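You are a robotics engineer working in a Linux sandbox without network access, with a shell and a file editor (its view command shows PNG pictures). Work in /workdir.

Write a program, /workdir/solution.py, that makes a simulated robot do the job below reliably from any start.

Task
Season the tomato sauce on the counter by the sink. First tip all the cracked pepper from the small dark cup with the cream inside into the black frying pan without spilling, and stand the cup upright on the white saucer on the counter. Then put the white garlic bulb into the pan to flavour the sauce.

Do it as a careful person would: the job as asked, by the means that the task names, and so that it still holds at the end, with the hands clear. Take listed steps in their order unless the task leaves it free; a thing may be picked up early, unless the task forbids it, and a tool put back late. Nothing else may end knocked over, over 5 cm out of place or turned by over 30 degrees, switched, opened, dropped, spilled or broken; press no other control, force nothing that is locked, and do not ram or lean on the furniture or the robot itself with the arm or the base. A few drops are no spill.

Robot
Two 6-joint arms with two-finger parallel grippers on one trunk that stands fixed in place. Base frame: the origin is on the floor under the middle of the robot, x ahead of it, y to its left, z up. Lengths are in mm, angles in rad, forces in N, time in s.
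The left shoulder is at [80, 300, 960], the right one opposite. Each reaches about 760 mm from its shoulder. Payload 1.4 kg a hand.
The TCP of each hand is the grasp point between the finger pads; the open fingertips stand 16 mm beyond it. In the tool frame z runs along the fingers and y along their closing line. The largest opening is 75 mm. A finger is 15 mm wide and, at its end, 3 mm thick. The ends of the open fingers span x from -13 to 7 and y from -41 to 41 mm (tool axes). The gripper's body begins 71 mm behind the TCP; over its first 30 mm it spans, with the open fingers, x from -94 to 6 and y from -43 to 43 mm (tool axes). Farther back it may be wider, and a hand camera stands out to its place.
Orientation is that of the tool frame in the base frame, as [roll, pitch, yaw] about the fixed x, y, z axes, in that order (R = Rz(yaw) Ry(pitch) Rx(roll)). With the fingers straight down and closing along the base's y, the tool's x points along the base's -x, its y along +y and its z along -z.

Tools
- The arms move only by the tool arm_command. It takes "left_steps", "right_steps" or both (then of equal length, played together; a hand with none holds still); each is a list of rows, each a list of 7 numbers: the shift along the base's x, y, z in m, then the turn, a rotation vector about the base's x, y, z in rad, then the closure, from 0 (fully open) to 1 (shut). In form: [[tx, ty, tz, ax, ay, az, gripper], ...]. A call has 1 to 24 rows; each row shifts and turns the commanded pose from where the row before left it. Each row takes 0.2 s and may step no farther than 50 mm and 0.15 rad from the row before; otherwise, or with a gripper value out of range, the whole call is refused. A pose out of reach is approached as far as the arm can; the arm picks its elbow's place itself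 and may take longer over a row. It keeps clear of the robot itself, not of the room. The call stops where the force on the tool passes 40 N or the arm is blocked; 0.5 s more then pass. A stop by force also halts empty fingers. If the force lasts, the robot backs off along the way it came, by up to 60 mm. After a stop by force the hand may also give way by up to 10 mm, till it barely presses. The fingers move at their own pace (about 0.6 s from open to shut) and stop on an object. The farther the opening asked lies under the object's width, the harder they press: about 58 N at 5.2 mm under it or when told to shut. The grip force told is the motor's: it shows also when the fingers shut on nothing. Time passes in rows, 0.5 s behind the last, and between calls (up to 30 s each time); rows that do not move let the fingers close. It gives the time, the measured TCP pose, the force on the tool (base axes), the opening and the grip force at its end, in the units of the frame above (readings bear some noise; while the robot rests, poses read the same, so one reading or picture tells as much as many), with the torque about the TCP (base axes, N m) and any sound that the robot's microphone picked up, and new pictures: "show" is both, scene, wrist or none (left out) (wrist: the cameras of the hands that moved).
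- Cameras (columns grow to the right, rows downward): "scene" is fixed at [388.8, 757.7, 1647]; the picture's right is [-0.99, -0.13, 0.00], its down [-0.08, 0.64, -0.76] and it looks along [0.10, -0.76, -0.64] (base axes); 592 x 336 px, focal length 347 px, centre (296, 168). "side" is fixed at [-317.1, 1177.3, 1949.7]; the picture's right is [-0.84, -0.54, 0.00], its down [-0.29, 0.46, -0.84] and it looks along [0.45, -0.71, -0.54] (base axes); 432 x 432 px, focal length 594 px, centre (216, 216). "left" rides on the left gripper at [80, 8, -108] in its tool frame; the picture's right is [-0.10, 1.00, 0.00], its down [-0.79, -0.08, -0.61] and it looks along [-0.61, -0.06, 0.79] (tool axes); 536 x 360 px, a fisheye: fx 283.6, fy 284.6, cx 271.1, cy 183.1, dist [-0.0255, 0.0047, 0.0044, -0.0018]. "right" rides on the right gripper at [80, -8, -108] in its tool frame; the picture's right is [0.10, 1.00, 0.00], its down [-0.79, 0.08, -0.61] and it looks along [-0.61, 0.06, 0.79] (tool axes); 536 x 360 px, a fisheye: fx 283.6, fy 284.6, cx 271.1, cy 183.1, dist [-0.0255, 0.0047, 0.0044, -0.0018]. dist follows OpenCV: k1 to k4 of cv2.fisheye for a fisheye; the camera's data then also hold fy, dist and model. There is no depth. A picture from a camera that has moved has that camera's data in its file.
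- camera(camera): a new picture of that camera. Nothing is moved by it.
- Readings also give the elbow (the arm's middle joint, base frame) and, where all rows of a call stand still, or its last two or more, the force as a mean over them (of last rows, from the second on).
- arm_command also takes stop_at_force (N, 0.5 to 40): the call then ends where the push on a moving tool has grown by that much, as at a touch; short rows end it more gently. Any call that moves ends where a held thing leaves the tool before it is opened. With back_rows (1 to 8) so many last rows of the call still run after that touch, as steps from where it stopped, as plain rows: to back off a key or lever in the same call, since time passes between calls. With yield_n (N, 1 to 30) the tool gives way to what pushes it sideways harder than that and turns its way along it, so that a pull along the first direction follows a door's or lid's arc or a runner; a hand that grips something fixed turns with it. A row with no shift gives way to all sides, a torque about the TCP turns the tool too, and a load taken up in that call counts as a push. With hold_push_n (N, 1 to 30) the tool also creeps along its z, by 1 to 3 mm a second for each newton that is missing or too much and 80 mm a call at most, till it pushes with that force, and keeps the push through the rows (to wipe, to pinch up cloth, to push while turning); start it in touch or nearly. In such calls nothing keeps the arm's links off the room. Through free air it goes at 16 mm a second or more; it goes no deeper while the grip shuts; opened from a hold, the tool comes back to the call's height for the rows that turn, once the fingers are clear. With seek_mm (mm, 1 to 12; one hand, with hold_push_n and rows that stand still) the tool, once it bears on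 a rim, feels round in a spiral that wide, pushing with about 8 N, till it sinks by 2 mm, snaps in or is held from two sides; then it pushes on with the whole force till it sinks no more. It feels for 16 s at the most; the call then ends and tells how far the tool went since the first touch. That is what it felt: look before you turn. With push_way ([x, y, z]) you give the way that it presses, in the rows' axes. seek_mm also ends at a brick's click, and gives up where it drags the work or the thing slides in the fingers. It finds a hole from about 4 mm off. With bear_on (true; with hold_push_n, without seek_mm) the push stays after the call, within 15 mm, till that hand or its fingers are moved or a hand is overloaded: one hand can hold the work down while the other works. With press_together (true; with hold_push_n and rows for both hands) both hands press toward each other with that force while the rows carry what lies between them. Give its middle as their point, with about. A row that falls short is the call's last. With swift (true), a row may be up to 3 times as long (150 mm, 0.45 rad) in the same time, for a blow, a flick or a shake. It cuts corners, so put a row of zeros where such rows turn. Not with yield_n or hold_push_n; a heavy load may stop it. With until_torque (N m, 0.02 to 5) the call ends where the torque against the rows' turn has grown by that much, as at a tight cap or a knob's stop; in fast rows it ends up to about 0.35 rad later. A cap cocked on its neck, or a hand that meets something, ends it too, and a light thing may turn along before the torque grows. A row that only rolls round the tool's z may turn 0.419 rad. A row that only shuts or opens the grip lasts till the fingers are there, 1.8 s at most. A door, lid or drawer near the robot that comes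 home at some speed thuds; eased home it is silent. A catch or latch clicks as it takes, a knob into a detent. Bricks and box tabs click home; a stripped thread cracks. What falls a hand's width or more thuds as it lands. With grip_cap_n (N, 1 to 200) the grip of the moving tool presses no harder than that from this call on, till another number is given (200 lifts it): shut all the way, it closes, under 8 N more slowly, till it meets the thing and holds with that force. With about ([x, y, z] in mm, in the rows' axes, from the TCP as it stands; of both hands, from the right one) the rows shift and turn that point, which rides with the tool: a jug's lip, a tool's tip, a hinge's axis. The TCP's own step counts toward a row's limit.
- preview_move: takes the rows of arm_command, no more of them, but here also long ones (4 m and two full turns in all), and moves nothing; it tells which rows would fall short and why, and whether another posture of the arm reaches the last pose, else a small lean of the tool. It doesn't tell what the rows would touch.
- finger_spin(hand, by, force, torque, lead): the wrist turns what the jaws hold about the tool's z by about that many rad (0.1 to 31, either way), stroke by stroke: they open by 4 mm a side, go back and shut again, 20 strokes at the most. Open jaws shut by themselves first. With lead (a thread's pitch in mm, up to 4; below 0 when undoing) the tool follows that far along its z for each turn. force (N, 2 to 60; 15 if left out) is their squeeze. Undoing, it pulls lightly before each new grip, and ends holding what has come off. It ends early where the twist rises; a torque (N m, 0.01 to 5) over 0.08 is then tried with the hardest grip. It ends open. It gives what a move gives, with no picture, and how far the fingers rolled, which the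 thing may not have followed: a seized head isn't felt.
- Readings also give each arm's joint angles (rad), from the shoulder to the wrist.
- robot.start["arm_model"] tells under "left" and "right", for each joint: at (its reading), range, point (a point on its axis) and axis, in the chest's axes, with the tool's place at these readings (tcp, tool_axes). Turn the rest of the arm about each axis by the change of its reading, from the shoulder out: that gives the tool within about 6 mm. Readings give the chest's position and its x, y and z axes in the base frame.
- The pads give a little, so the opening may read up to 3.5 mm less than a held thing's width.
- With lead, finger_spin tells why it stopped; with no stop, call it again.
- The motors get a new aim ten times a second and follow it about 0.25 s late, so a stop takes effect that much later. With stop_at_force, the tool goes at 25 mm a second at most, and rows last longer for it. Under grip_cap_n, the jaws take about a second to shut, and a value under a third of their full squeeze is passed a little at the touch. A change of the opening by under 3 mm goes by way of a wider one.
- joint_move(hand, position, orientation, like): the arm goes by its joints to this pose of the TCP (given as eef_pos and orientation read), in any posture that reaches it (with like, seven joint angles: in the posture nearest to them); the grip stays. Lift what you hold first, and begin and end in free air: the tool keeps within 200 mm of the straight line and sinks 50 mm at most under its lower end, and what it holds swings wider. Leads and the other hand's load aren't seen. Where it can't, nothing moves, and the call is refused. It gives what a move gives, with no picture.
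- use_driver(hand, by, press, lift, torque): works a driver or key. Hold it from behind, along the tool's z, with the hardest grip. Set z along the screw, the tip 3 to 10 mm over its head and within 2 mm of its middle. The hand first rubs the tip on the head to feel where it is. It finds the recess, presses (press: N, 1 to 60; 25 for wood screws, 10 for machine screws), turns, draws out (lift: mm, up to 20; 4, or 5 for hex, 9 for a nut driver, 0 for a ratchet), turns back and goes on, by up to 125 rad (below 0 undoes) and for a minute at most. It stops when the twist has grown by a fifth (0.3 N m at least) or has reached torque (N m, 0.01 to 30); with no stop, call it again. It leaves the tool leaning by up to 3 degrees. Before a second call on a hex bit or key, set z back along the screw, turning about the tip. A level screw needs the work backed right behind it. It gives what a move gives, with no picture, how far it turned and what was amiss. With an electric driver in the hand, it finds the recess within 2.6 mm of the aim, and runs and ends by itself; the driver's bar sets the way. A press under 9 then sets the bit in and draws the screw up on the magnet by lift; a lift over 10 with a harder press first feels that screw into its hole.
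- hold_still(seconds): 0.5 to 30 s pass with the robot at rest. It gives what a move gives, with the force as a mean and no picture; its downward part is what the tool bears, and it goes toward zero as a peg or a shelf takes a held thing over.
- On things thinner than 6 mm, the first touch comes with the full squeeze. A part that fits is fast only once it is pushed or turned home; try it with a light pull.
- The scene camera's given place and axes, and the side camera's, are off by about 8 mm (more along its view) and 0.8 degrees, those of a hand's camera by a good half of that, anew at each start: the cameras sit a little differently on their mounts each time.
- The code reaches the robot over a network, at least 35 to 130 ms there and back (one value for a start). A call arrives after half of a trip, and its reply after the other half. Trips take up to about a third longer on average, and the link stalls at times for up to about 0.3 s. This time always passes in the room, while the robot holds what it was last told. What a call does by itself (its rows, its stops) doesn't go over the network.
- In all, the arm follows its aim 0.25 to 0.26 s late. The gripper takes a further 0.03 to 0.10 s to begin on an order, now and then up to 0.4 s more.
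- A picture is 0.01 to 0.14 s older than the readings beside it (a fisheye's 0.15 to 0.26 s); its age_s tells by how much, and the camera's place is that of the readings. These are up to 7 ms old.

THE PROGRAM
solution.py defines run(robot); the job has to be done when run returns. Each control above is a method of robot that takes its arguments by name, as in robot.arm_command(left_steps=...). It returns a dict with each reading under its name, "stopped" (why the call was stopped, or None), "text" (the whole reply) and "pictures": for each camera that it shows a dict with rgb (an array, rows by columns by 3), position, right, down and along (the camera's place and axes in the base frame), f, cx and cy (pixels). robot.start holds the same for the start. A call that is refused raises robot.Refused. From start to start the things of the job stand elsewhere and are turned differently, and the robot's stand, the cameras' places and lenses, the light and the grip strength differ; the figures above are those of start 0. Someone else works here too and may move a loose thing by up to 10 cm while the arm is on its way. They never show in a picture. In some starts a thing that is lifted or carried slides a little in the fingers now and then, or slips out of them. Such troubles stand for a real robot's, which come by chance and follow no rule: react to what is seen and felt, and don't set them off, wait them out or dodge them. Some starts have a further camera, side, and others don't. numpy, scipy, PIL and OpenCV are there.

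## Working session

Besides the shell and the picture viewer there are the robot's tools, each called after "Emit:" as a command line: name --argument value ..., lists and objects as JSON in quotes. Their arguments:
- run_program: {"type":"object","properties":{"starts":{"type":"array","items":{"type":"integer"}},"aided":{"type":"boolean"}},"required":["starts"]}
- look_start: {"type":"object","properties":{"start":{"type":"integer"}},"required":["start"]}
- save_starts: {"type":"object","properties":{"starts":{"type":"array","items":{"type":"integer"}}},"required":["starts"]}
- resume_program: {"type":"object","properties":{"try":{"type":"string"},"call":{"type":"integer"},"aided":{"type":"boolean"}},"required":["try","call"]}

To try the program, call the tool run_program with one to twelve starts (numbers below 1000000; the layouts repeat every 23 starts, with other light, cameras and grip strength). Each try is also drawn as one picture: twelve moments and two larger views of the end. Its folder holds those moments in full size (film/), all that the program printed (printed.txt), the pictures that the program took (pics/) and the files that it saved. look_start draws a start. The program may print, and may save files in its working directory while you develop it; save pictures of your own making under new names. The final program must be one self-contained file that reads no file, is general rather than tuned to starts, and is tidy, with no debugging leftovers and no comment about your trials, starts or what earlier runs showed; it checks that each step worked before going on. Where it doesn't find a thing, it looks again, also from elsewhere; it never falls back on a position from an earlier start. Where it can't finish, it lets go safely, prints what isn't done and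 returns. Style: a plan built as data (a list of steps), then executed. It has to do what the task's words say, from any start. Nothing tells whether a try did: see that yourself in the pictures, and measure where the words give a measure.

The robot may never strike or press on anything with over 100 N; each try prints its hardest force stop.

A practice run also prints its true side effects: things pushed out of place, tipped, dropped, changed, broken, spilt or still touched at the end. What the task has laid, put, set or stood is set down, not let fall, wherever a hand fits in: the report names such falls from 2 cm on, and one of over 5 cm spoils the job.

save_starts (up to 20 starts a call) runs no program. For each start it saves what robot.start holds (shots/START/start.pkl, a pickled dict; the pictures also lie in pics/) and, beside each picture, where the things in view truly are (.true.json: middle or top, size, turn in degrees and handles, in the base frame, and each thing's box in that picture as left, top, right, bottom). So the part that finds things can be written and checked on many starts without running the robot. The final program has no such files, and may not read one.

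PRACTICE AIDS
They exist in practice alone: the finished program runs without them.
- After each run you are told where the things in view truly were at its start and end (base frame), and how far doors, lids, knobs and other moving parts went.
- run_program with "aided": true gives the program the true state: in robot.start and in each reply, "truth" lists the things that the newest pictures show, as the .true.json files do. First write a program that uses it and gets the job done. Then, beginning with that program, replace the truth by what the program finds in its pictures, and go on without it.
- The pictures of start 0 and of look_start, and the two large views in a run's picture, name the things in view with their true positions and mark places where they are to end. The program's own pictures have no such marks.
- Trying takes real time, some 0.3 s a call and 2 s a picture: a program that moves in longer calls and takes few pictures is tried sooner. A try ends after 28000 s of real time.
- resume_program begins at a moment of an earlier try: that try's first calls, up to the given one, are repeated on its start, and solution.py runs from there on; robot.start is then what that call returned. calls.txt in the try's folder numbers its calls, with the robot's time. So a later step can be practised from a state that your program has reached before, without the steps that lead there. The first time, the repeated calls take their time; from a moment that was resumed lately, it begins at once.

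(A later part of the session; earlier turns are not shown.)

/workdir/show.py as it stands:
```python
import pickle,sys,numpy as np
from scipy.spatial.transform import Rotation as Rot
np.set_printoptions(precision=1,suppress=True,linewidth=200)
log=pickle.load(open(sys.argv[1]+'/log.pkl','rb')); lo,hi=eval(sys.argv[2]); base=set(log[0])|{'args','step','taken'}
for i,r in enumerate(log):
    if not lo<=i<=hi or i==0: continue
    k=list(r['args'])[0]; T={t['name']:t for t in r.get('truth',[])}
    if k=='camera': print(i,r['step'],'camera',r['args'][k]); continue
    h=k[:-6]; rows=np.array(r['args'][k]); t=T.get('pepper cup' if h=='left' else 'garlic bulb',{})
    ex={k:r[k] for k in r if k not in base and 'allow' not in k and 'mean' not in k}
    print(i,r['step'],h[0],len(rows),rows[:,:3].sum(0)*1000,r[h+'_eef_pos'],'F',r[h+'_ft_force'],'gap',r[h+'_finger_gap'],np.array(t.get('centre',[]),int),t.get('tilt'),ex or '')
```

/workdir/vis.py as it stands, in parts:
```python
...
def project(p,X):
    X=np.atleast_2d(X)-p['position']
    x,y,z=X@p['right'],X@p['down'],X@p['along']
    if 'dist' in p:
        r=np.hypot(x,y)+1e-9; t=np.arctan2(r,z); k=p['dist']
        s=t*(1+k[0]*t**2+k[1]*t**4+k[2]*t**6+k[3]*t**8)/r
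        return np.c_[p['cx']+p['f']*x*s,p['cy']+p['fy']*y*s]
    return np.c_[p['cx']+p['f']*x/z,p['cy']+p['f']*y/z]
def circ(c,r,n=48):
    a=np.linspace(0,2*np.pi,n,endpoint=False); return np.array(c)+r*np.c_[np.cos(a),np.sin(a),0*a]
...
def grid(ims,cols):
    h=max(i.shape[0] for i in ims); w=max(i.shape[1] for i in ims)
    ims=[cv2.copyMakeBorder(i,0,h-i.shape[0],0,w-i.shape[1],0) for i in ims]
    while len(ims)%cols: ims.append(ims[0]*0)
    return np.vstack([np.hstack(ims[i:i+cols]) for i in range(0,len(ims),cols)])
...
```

View /workdir/v/a.png

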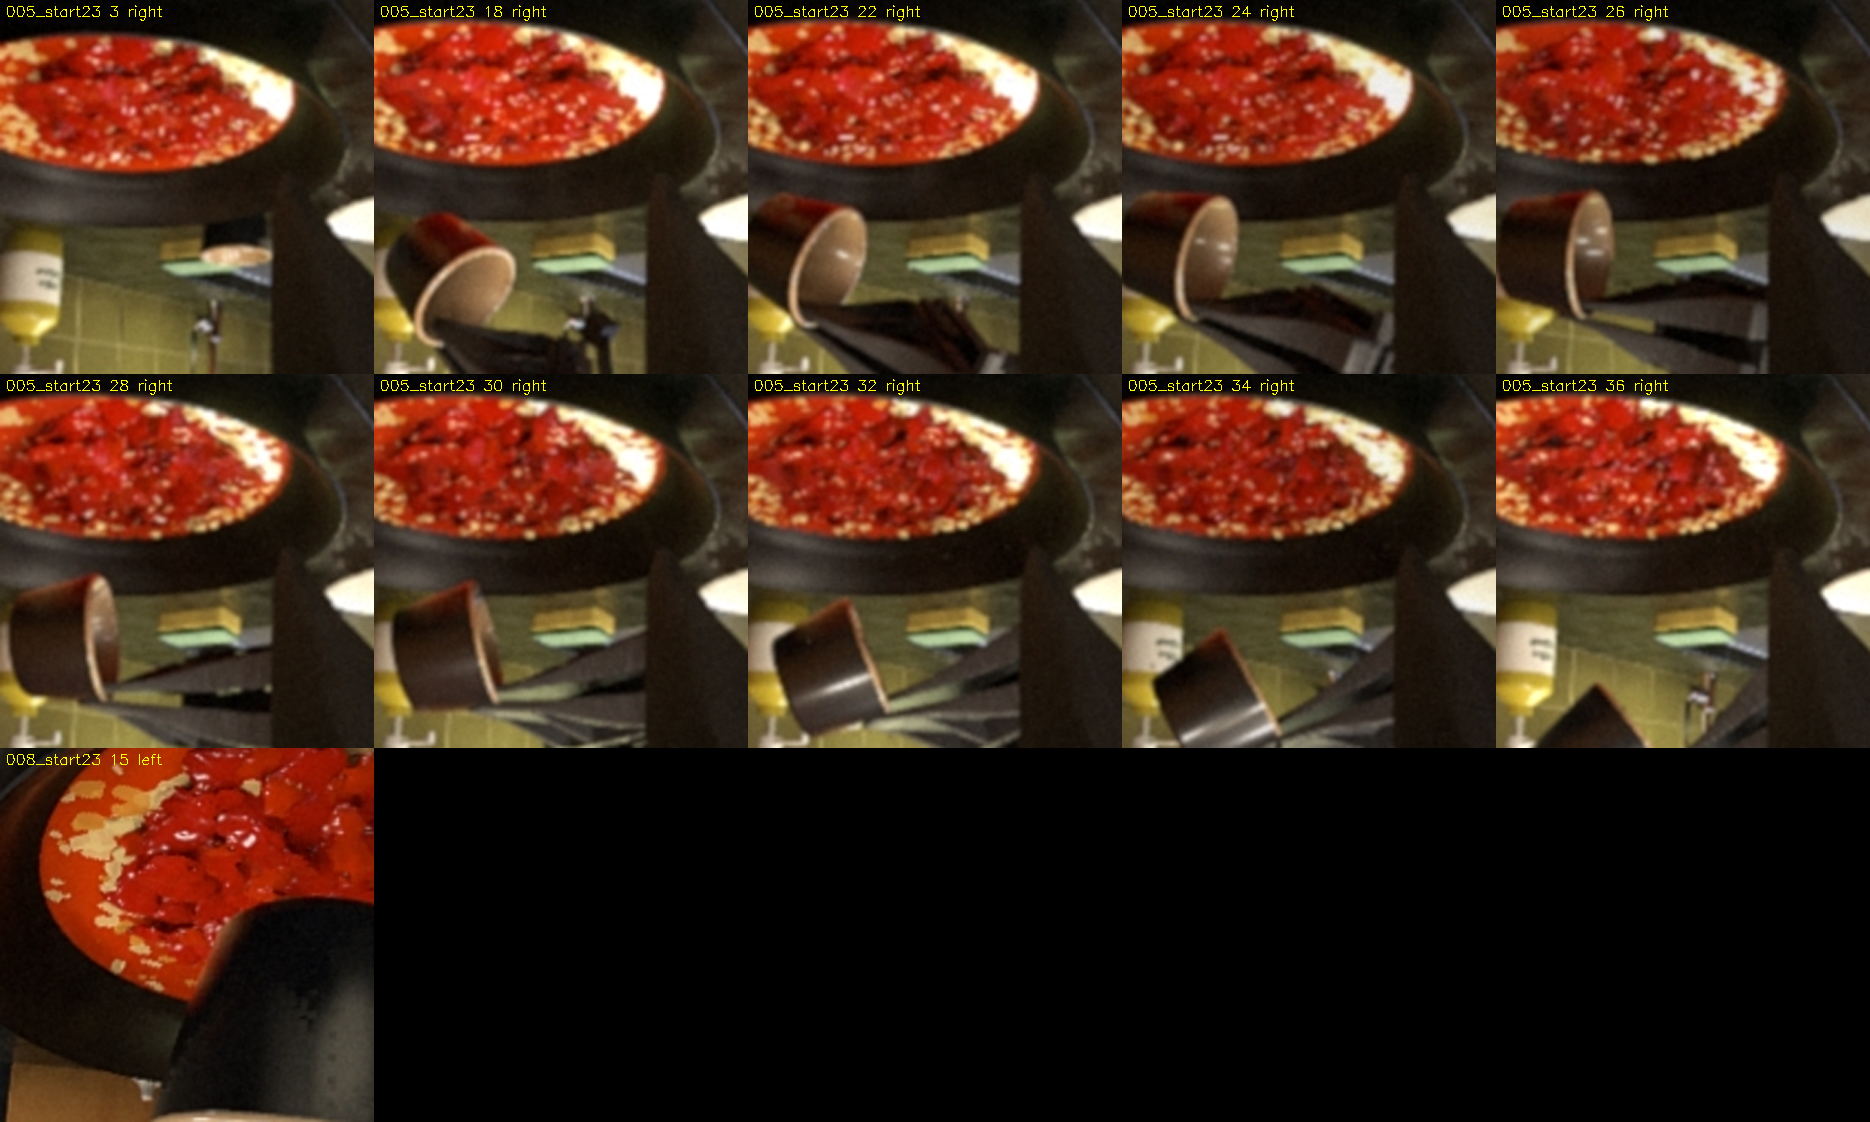

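```bash
cd /workdir && python show.py runs/008_start46 5,40 | cut -c1-170; python show.py runs/008_start7 7,16 | cut -c1-170; python - <<'E'
import pickle,cv2,numpy as np
from vis import grid
ims=[]
for s in [0,46,5,7,10,3]:
    log=pickle.load(open(f'runs/008_start{s}/log.pkl','rb'))
    P=[(i,l['step'],l['pictures']['left']) for i,l in enumerate(log) if i and 'left' in l['pictures']]
    for i,st,p in [P[1],P[2],P[4],P[5]]:
        im=cv2.resize(p['rgb'][:230,40:440,::-1],None,fx=1.2,fy=1.2,interpolation=cv2.INTER_CUBIC); im=(255*(im/255.)**0.75).astype(np.uint8); cv2.putText(im,f'{s} {i}',(5,20),0,0.7,(0,255,255),2); ims.append(im)
cv2.imwrite('v/a.png',grid(ims,4))
E
```

```text
5 survey camera left
6 survey camera right
7 pick_cup l 11 [ 272.4  -27.5 -107. ] [611.0, 220.7, 986.1] F [-5.6, 0.9, -2.9] gap 44.0 [636 183 895] 0 
8 pick_cup camera left
9 pick_cup l 7 [ 34.3  -7.  -75. ] [646.9, 214.9, 916.0] F [0.8, -0.7, 2.6] gap 44.0 [636 183 895] 0 
10 pick_cup l 1 [-0.2  0.5 -6.8] [647.5, 215.5, 909.5] F [-4.2, 0.2, 1.7] gap 44.0 [636 183 895] 0 
11 pick_cup l 5 [0. 0. 0.] [649.1, 213.3, 911.4] F [2.8, -0.6, 3.4] gap 6.3 [641 179 897] 3 
12 pick_cup l 8 [-39.6   5.8 105.8] [602.3, 221.3, 989.3] F [-1.5, 0.1, -3.9] gap 6.3 [593 187 973] 3 
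13 pick_cup l 1 [-0.   0.  10.7] [602.9, 221.8, 1007.1] F [-3.4, 0.4, -3.8] gap 5.9 [596 186 990] 3 
14 pour l 5 [-60.6 -66.8  -2.1] [544.6, 158.4, 1004.4] F [5.7, -1.4, 0.5] gap 5.9 [528 130 985] 9 
15 pour camera left
16 pour l 16 [ 31.2 -68.   23.4] [577.8, 91.0, 1022.0] F [3.6, -1.0, -3.6] gap 5.9 [582  81 996] 80 
17 pour l 18 [-43.3 -11.6  26.9] [537.1, 77.0, 1048.7] F [1.9, -1.0, -1.8] gap 5.5 [ 557   75 1037] 115 
18 pour camera left
19 pour l 24 [ 50.9  55.6 -34.4] [579.4, 130.3, 1023.2] F [-2.5, 0.5, -1.7] gap 5.2 [569 100 996] 33 
20 pour l 4 [-38.8  24.  -15.9] [541.2, 154.0, 1009.9] F [-11.0, 2.1, -6.1] gap 5.2 [528 119 987] 15 
21 stand_cup l 7 [-160.9   62.3   24.4] [384.8, 220.4, 1036.7] F [2.7, 0.4, 0.5] gap 5.2 [ 393  183 1016] 17 
22 stand_cup camera left
23 stand_cup l 6 [ 81.9  62.8 -69.6] [458.7, 283.0, 964.7] F [-2.5, -1.6, -1.1] gap 5.2 [468 247 944] 16 
24 stand_cup camera left
25 stand_cup l 2 [  0.   0. -27.] [460.9, 282.0, 941.5] F [1.7, 1.5, 1.3] gap 5.2 [470 247 921] 17 
26 stand_cup l 1 [ 3.2 -0.9 -5. ] [463.8, 281.5, 936.3] F [0.6, 0.0, 1.0] gap 5.2 [473 247 916] 17 
27 stand_cup l 1 [ 1.7 -0.7 -5. ] [468.5, 280.9, 935.8] F [0.5, -0.9, 2.0] gap 5.2 [478 247 916] 18 
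28 stand_cup l 1 [-0.6 -0.4 -5. ] [471.6, 280.7, 935.4] F [0.0, -0.4, 2.9] gap 5.2 [482 246 916] 19 
29 stand_cup l 5 [0. 0. 0.] [471.5, 280.9, 933.8] F [-1.0, 0.2, 2.0] gap 36.3 [487 248 909] 0 
30 stand_cup l 7 [-29.9   6.5  85.4] [442.5, 284.2, 1006.8] F [0.3, -0.2, -2.2] gap 36.3 [487 248 909] 0 
31 stand_cup l 7 [ -6.5 -33.5  -8.8] [433.8, 253.4, 1004.8] F [-4.7, 1.9, -2.3] gap 36.3 [487 248 909] 0 
32 stand_cup camera left
7 pick_cup l 14 [ 368.    22.5 -107. ] [709.3, 273.0, 989.4] F [-7.3, -0.3, -0.7] gap 44.1 [723 229 895] 0 
8 pick_cup camera left
9 pick_cup l 7 [ 32.1 -13.9 -75. ] [740.9, 260.1, 914.6] F [-8.4, 0.1, 1.3] gap 44.1 [723 229 895] 0 
10 pick_cup l 1 [-0.7 -1.2 -5.6] [742.3, 258.9, 903.7] F [11.5, 0.3, 1.1] gap 44.1 [723 229 895] 0 
11 pick_cup l 1 [-1.8 -0.2  3.7] [741.4, 258.8, 903.3] F [5.3, 0.4, -0.7] gap 44.1 [723 229 895] 0 
12 pick_cup l 1 [-1.1 -0.1  4. ] [739.3, 258.3, 904.0] F [4.4, -0.4, -1.5] gap 44.1 [722 230 895] 0 
13 pick_cup l 5 [0. 0. 0.] [735.6, 258.3, 906.8] F [-4.4, 1.5, -1.4] gap 14.1 [719 232 896] 2 
14 pick_cup l 7 [-39.9   2.5  97. ] [696.2, 259.8, 988.7] F [9.4, -0.2, 0.2] gap 14.1 [679 232 978] 1 
15 pick_cup l 1 [-0.  -0.  11.3] [694.9, 260.1, 1021.8] F [2.8, -0.6, -0.1] gap 14.1 [ 678  233 1012] 3 
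16 pour l 10 [ -80.1 -223.7   -7.3] [612.1, 36.6, 1000.4] F [-2.7, 0.8, -1.9] gap 13.7 [587  20 989] 7 
```

View /workdir/v/a.png

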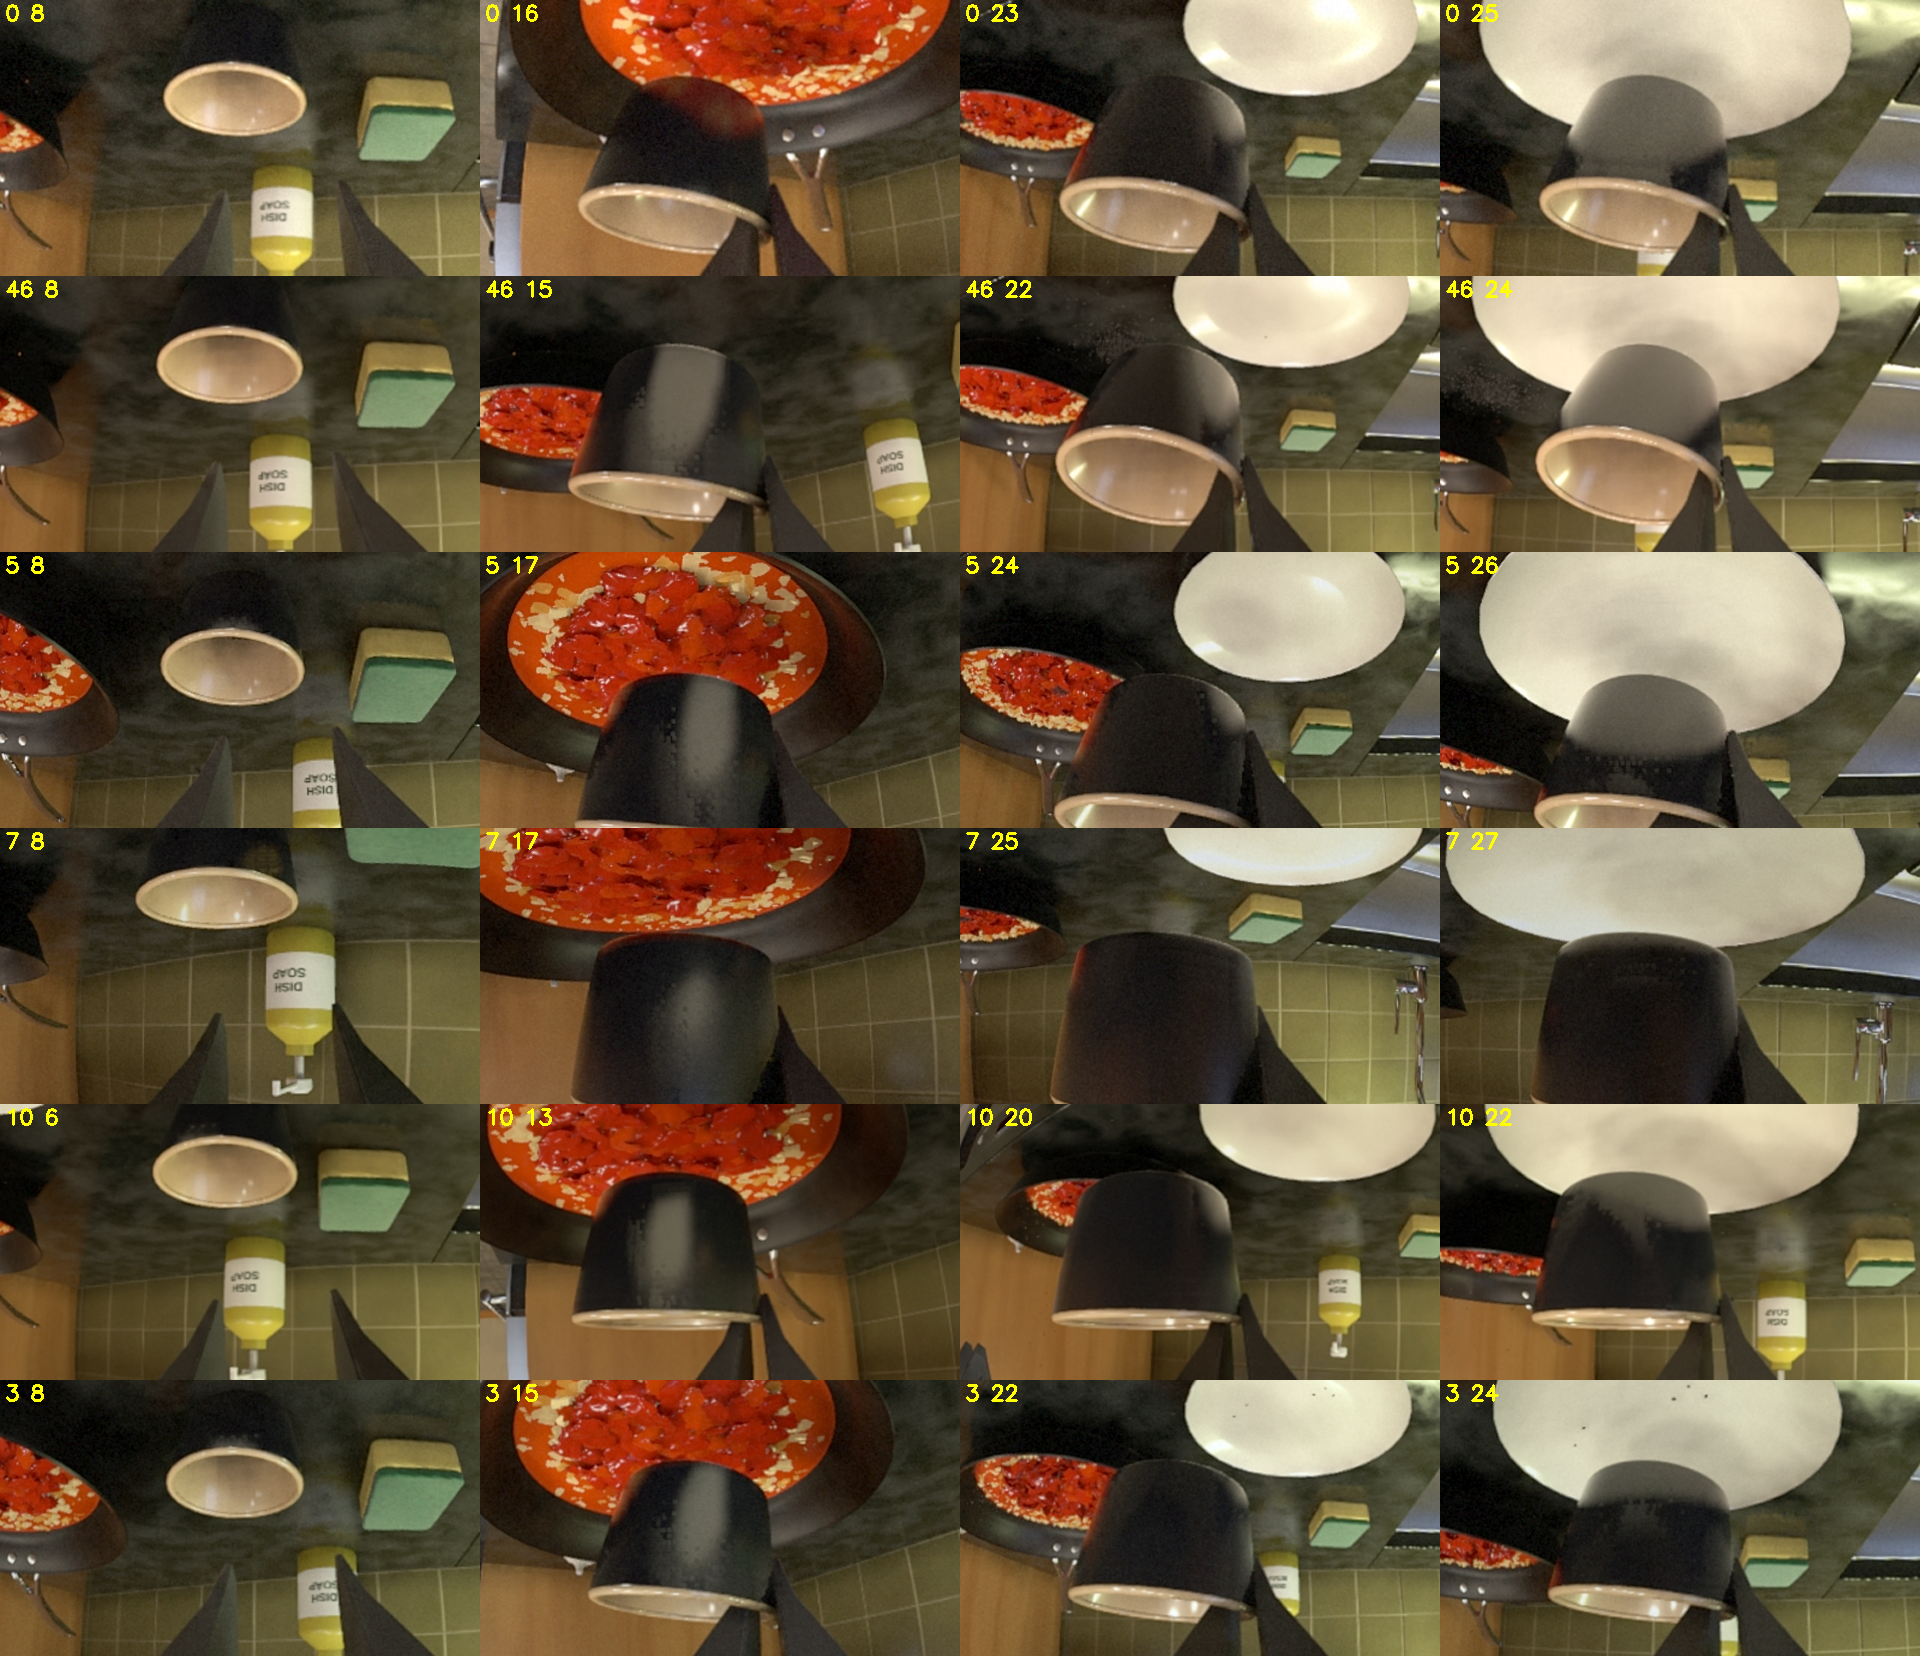

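```bash
cd /workdir && cat > data.py <<'E'
import pickle,glob,json,numpy as np
from scipy.spatial.transform import Rotation as Rot
def places(T):
    P={}
    if 'pepper cup' in T: P['cup']=np.array(T['pepper cup']['centre'])+[0,0,25.5]
    if 'saucer' in T: P['saucer']=np.array(T['saucer']['centre'])+[0,0,12]
    if 'garlic bulb' in T: P['garlic']=np.array(T['garlic bulb']['centre'])-[0,0,5]
    if 'frying pan' in T:
        y=np.radians(T['frying pan']['yaw']); c=T['frying pan']['centre']; P['pan']=np.array([c[0]-122*np.cos(y),c[1]-122*np.sin(y),884])
    if 'sponge' in T: P['sponge']=np.array(T['sponge']['centre'])+[0,0,16]
    return P
def hand_pics(pattern='runs/00[568]*'):
    for r in sorted(glob.glob(pattern)):
        log=pickle.load(open(r+'/log.pkl','rb')); T={}; last=log[0]; n={}
        for i,l in enumerate(log):
            T.update({t['name']:t for t in l.get('truth',[])})
            if 'left_eef_pos' in l or 'right_eef_pos' in l: last=dict(last,**l)
            for c,p in l.get('pictures',{}).items():
                if c in('left','right') and i:
                    k=l.get('step','x')+c[0]; n[k]=n.get(k,-1)+1
                    yield dict(id=f'{r[5:]}:{i}',cam=c,kind=k+str(n[k]),pic=p,T=dict(T),P=places(T),gap=last[c+'_finger_gap'],tcp=np.array(last[c+'_eef_pos']),axes=Rot.from_euler('xyz',last[c+'_orientation']).as_matrix())
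def fixed_pics():
    for s in range(40):
        st=pickle.load(open(f'shots/{s}/start.pkl','rb'))
        T={t['name']:t for f in glob.glob(f'shots/{s}/pics/*.true.json') for t in json.load(open(f))['things']}
        for c in('scene','side'):
            if c in st['pictures']: yield dict(id=f'{s}:{c}',cam=c,kind=c,pic=st['pictures'][c],T=T,P=places(T),gap=None)
E
python - <<'E'
import numpy as np,cv2
from data import *
from vis import project,circ
np.set_printoptions(precision=2,suppress=True,linewidth=200)
S={}
def add(n,d,X):
    uv=project(d['pic'],X).round().astype(int); ok=(uv[:,0]>5)&(uv[:,0]<530)&(uv[:,1]>2)&(uv[:,1]<(135 if n!='cupfar' else 260))
    if ok.sum()>5:
        c=np.median(d['pic']['rgb'][uv[ok,1],uv[ok,0]].astype(float),0); S.setdefault(n,[]).append([c[0],c[1]/c[0],c[2]/c[0]])
for d in hand_pics('runs/00[68]*'):
    P=d['P']; k=d['kind']
    if k=='surveyl0':
        add('saucer',d,circ(P['saucer'],55)); add('cupfar',d,circ(P['cup'],12)); add('sponge',d,circ(P['sponge'],12)); add('counter',d,circ(P['cup']-[0,0,50],75))
    if k=='pick_cupl0': add('cupin',d,circ(P['cup'],20)); add('counter',d,circ(P['cup']-[0,0,50],65)); add('sponge',d,circ(P['sponge'],12))
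    if k=='surveyr0': add('garlic',d,circ(P['garlic'],8)); add('sauce',d,circ(P['pan'],50)); add('ring',d,circ(P['pan'],105)); add('wood',d,np.array([[x,P['sponge'][1]-690,z] for x in range(480,600,10) for z in(930,950,970)]))
    if k=='pick_garlicr1': add('garlicnear',d,circ(P['garlic'],12))
    if k=='stand_cupl1': add('saucernear',d,circ(P['saucer'],72))
    if k=='stand_cupl2': add('cup_on',d,circ(P['cup'],22)); add('saucer_on',d,circ(P['saucer'],72))
for n,v in S.items(): v=np.array(v); print(n.ljust(11),len(v),'R',np.percentile(v[:,0],[0,10,50,90,100]),'G/R',np.percentile(v[:,1],[0,10,50,90,100]),'B/R',np.percentile(v[:,2],[0,10,50,90,100]))
from vis import grid
ims=[]
for d in hand_pics('runs/008*'):
    if d['kind'][:6]=='survey' and d['id'].split(':')[0][9:] in('3','5','6','7','8','23'):
        im=cv2.resize(d['pic']['rgb'][:300,:,::-1],None,fx=0.89,fy=0.89); cv2.putText(im,d['id'],(5,16),0,0.5,(0,255,255),1); ims.append(im)
cv2.imwrite('v/a.png',grid(ims,4))
E
```

```text
saucer      16 R [183.   223.25 252.5  255.   255.  ] G/R [0.92 0.94 0.97 1.   1.  ] B/R [0.75 0.76 0.83 0.93 0.96]
cupfar      16 R [ 39.    49.   118.   204.75 205.  ] G/R [0.76 0.77 0.86 0.97 0.97] B/R [0.5  0.51 0.58 0.72 0.75]
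counter     28 R [18.   20.05 34.   52.75 62.  ] G/R [0.78 0.79 0.9  0.95 1.04] B/R [0.3  0.44 0.6  0.66 0.7 ]
ring        15 R [  6.    6.4 166.  198.  233. ] G/R [0.24 0.26 0.29 0.87 1.  ] B/R [0.02 0.04 0.1  0.44 0.5 ]
wood        16 R [116.5  122.25 137.25 146.5  155.5 ] G/R [0.58 0.59 0.62 0.63 0.64] B/R [0.22 0.23 0.26 0.28 0.28]
cupin       16 R [ 57.5  87.  167.  214.  231.5] G/R [0.74 0.75 0.81 0.89 0.95] B/R [0.48 0.49 0.55 0.6  0.64]
sponge      14 R [ 42.    45.15  93.75 117.4  124.  ] G/R [0.93 0.94 1.22 1.36 1.37] B/R [0.49 0.54 0.82 0.89 0.89]
saucernear  16 R [ 29.   43.5 128.5 217.5 236. ] G/R [0.83 0.85 0.92 0.94 0.99] B/R [0.52 0.57 0.73 0.79 0.81]
cup_on      16 R [ 29.5   79.75  98.   146.   217.5 ] G/R [0.7  0.71 0.73 0.85 0.96] B/R [0.4  0.42 0.44 0.55 0.74]
saucer_on   16 R [153.   174.75 207.75 250.   254.  ] G/R [0.8  0.82 0.94 0.98 1.  ] B/R [0.55 0.58 0.76 0.8  0.85]
garlicnear  4 R [170.   172.55 182.75 202.4  209.  ] G/R [0.83 0.84 0.86 0.9  0.91] B/R [0.67 0.67 0.7  0.78 0.8 ]
garlic      14 R [ 43.    84.4  186.25 202.05 226.  ] G/R [0.79 0.83 0.86 0.91 0.91] B/R [0.6  0.67 0.72 0.79 0.8 ]
sauce       14 R [ 82.   145.3  171.   187.35 203.  ] G/R [0.15 0.15 0.17 0.43 0.65] B/R [0.02 0.02 0.03 0.25 0.39]
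```

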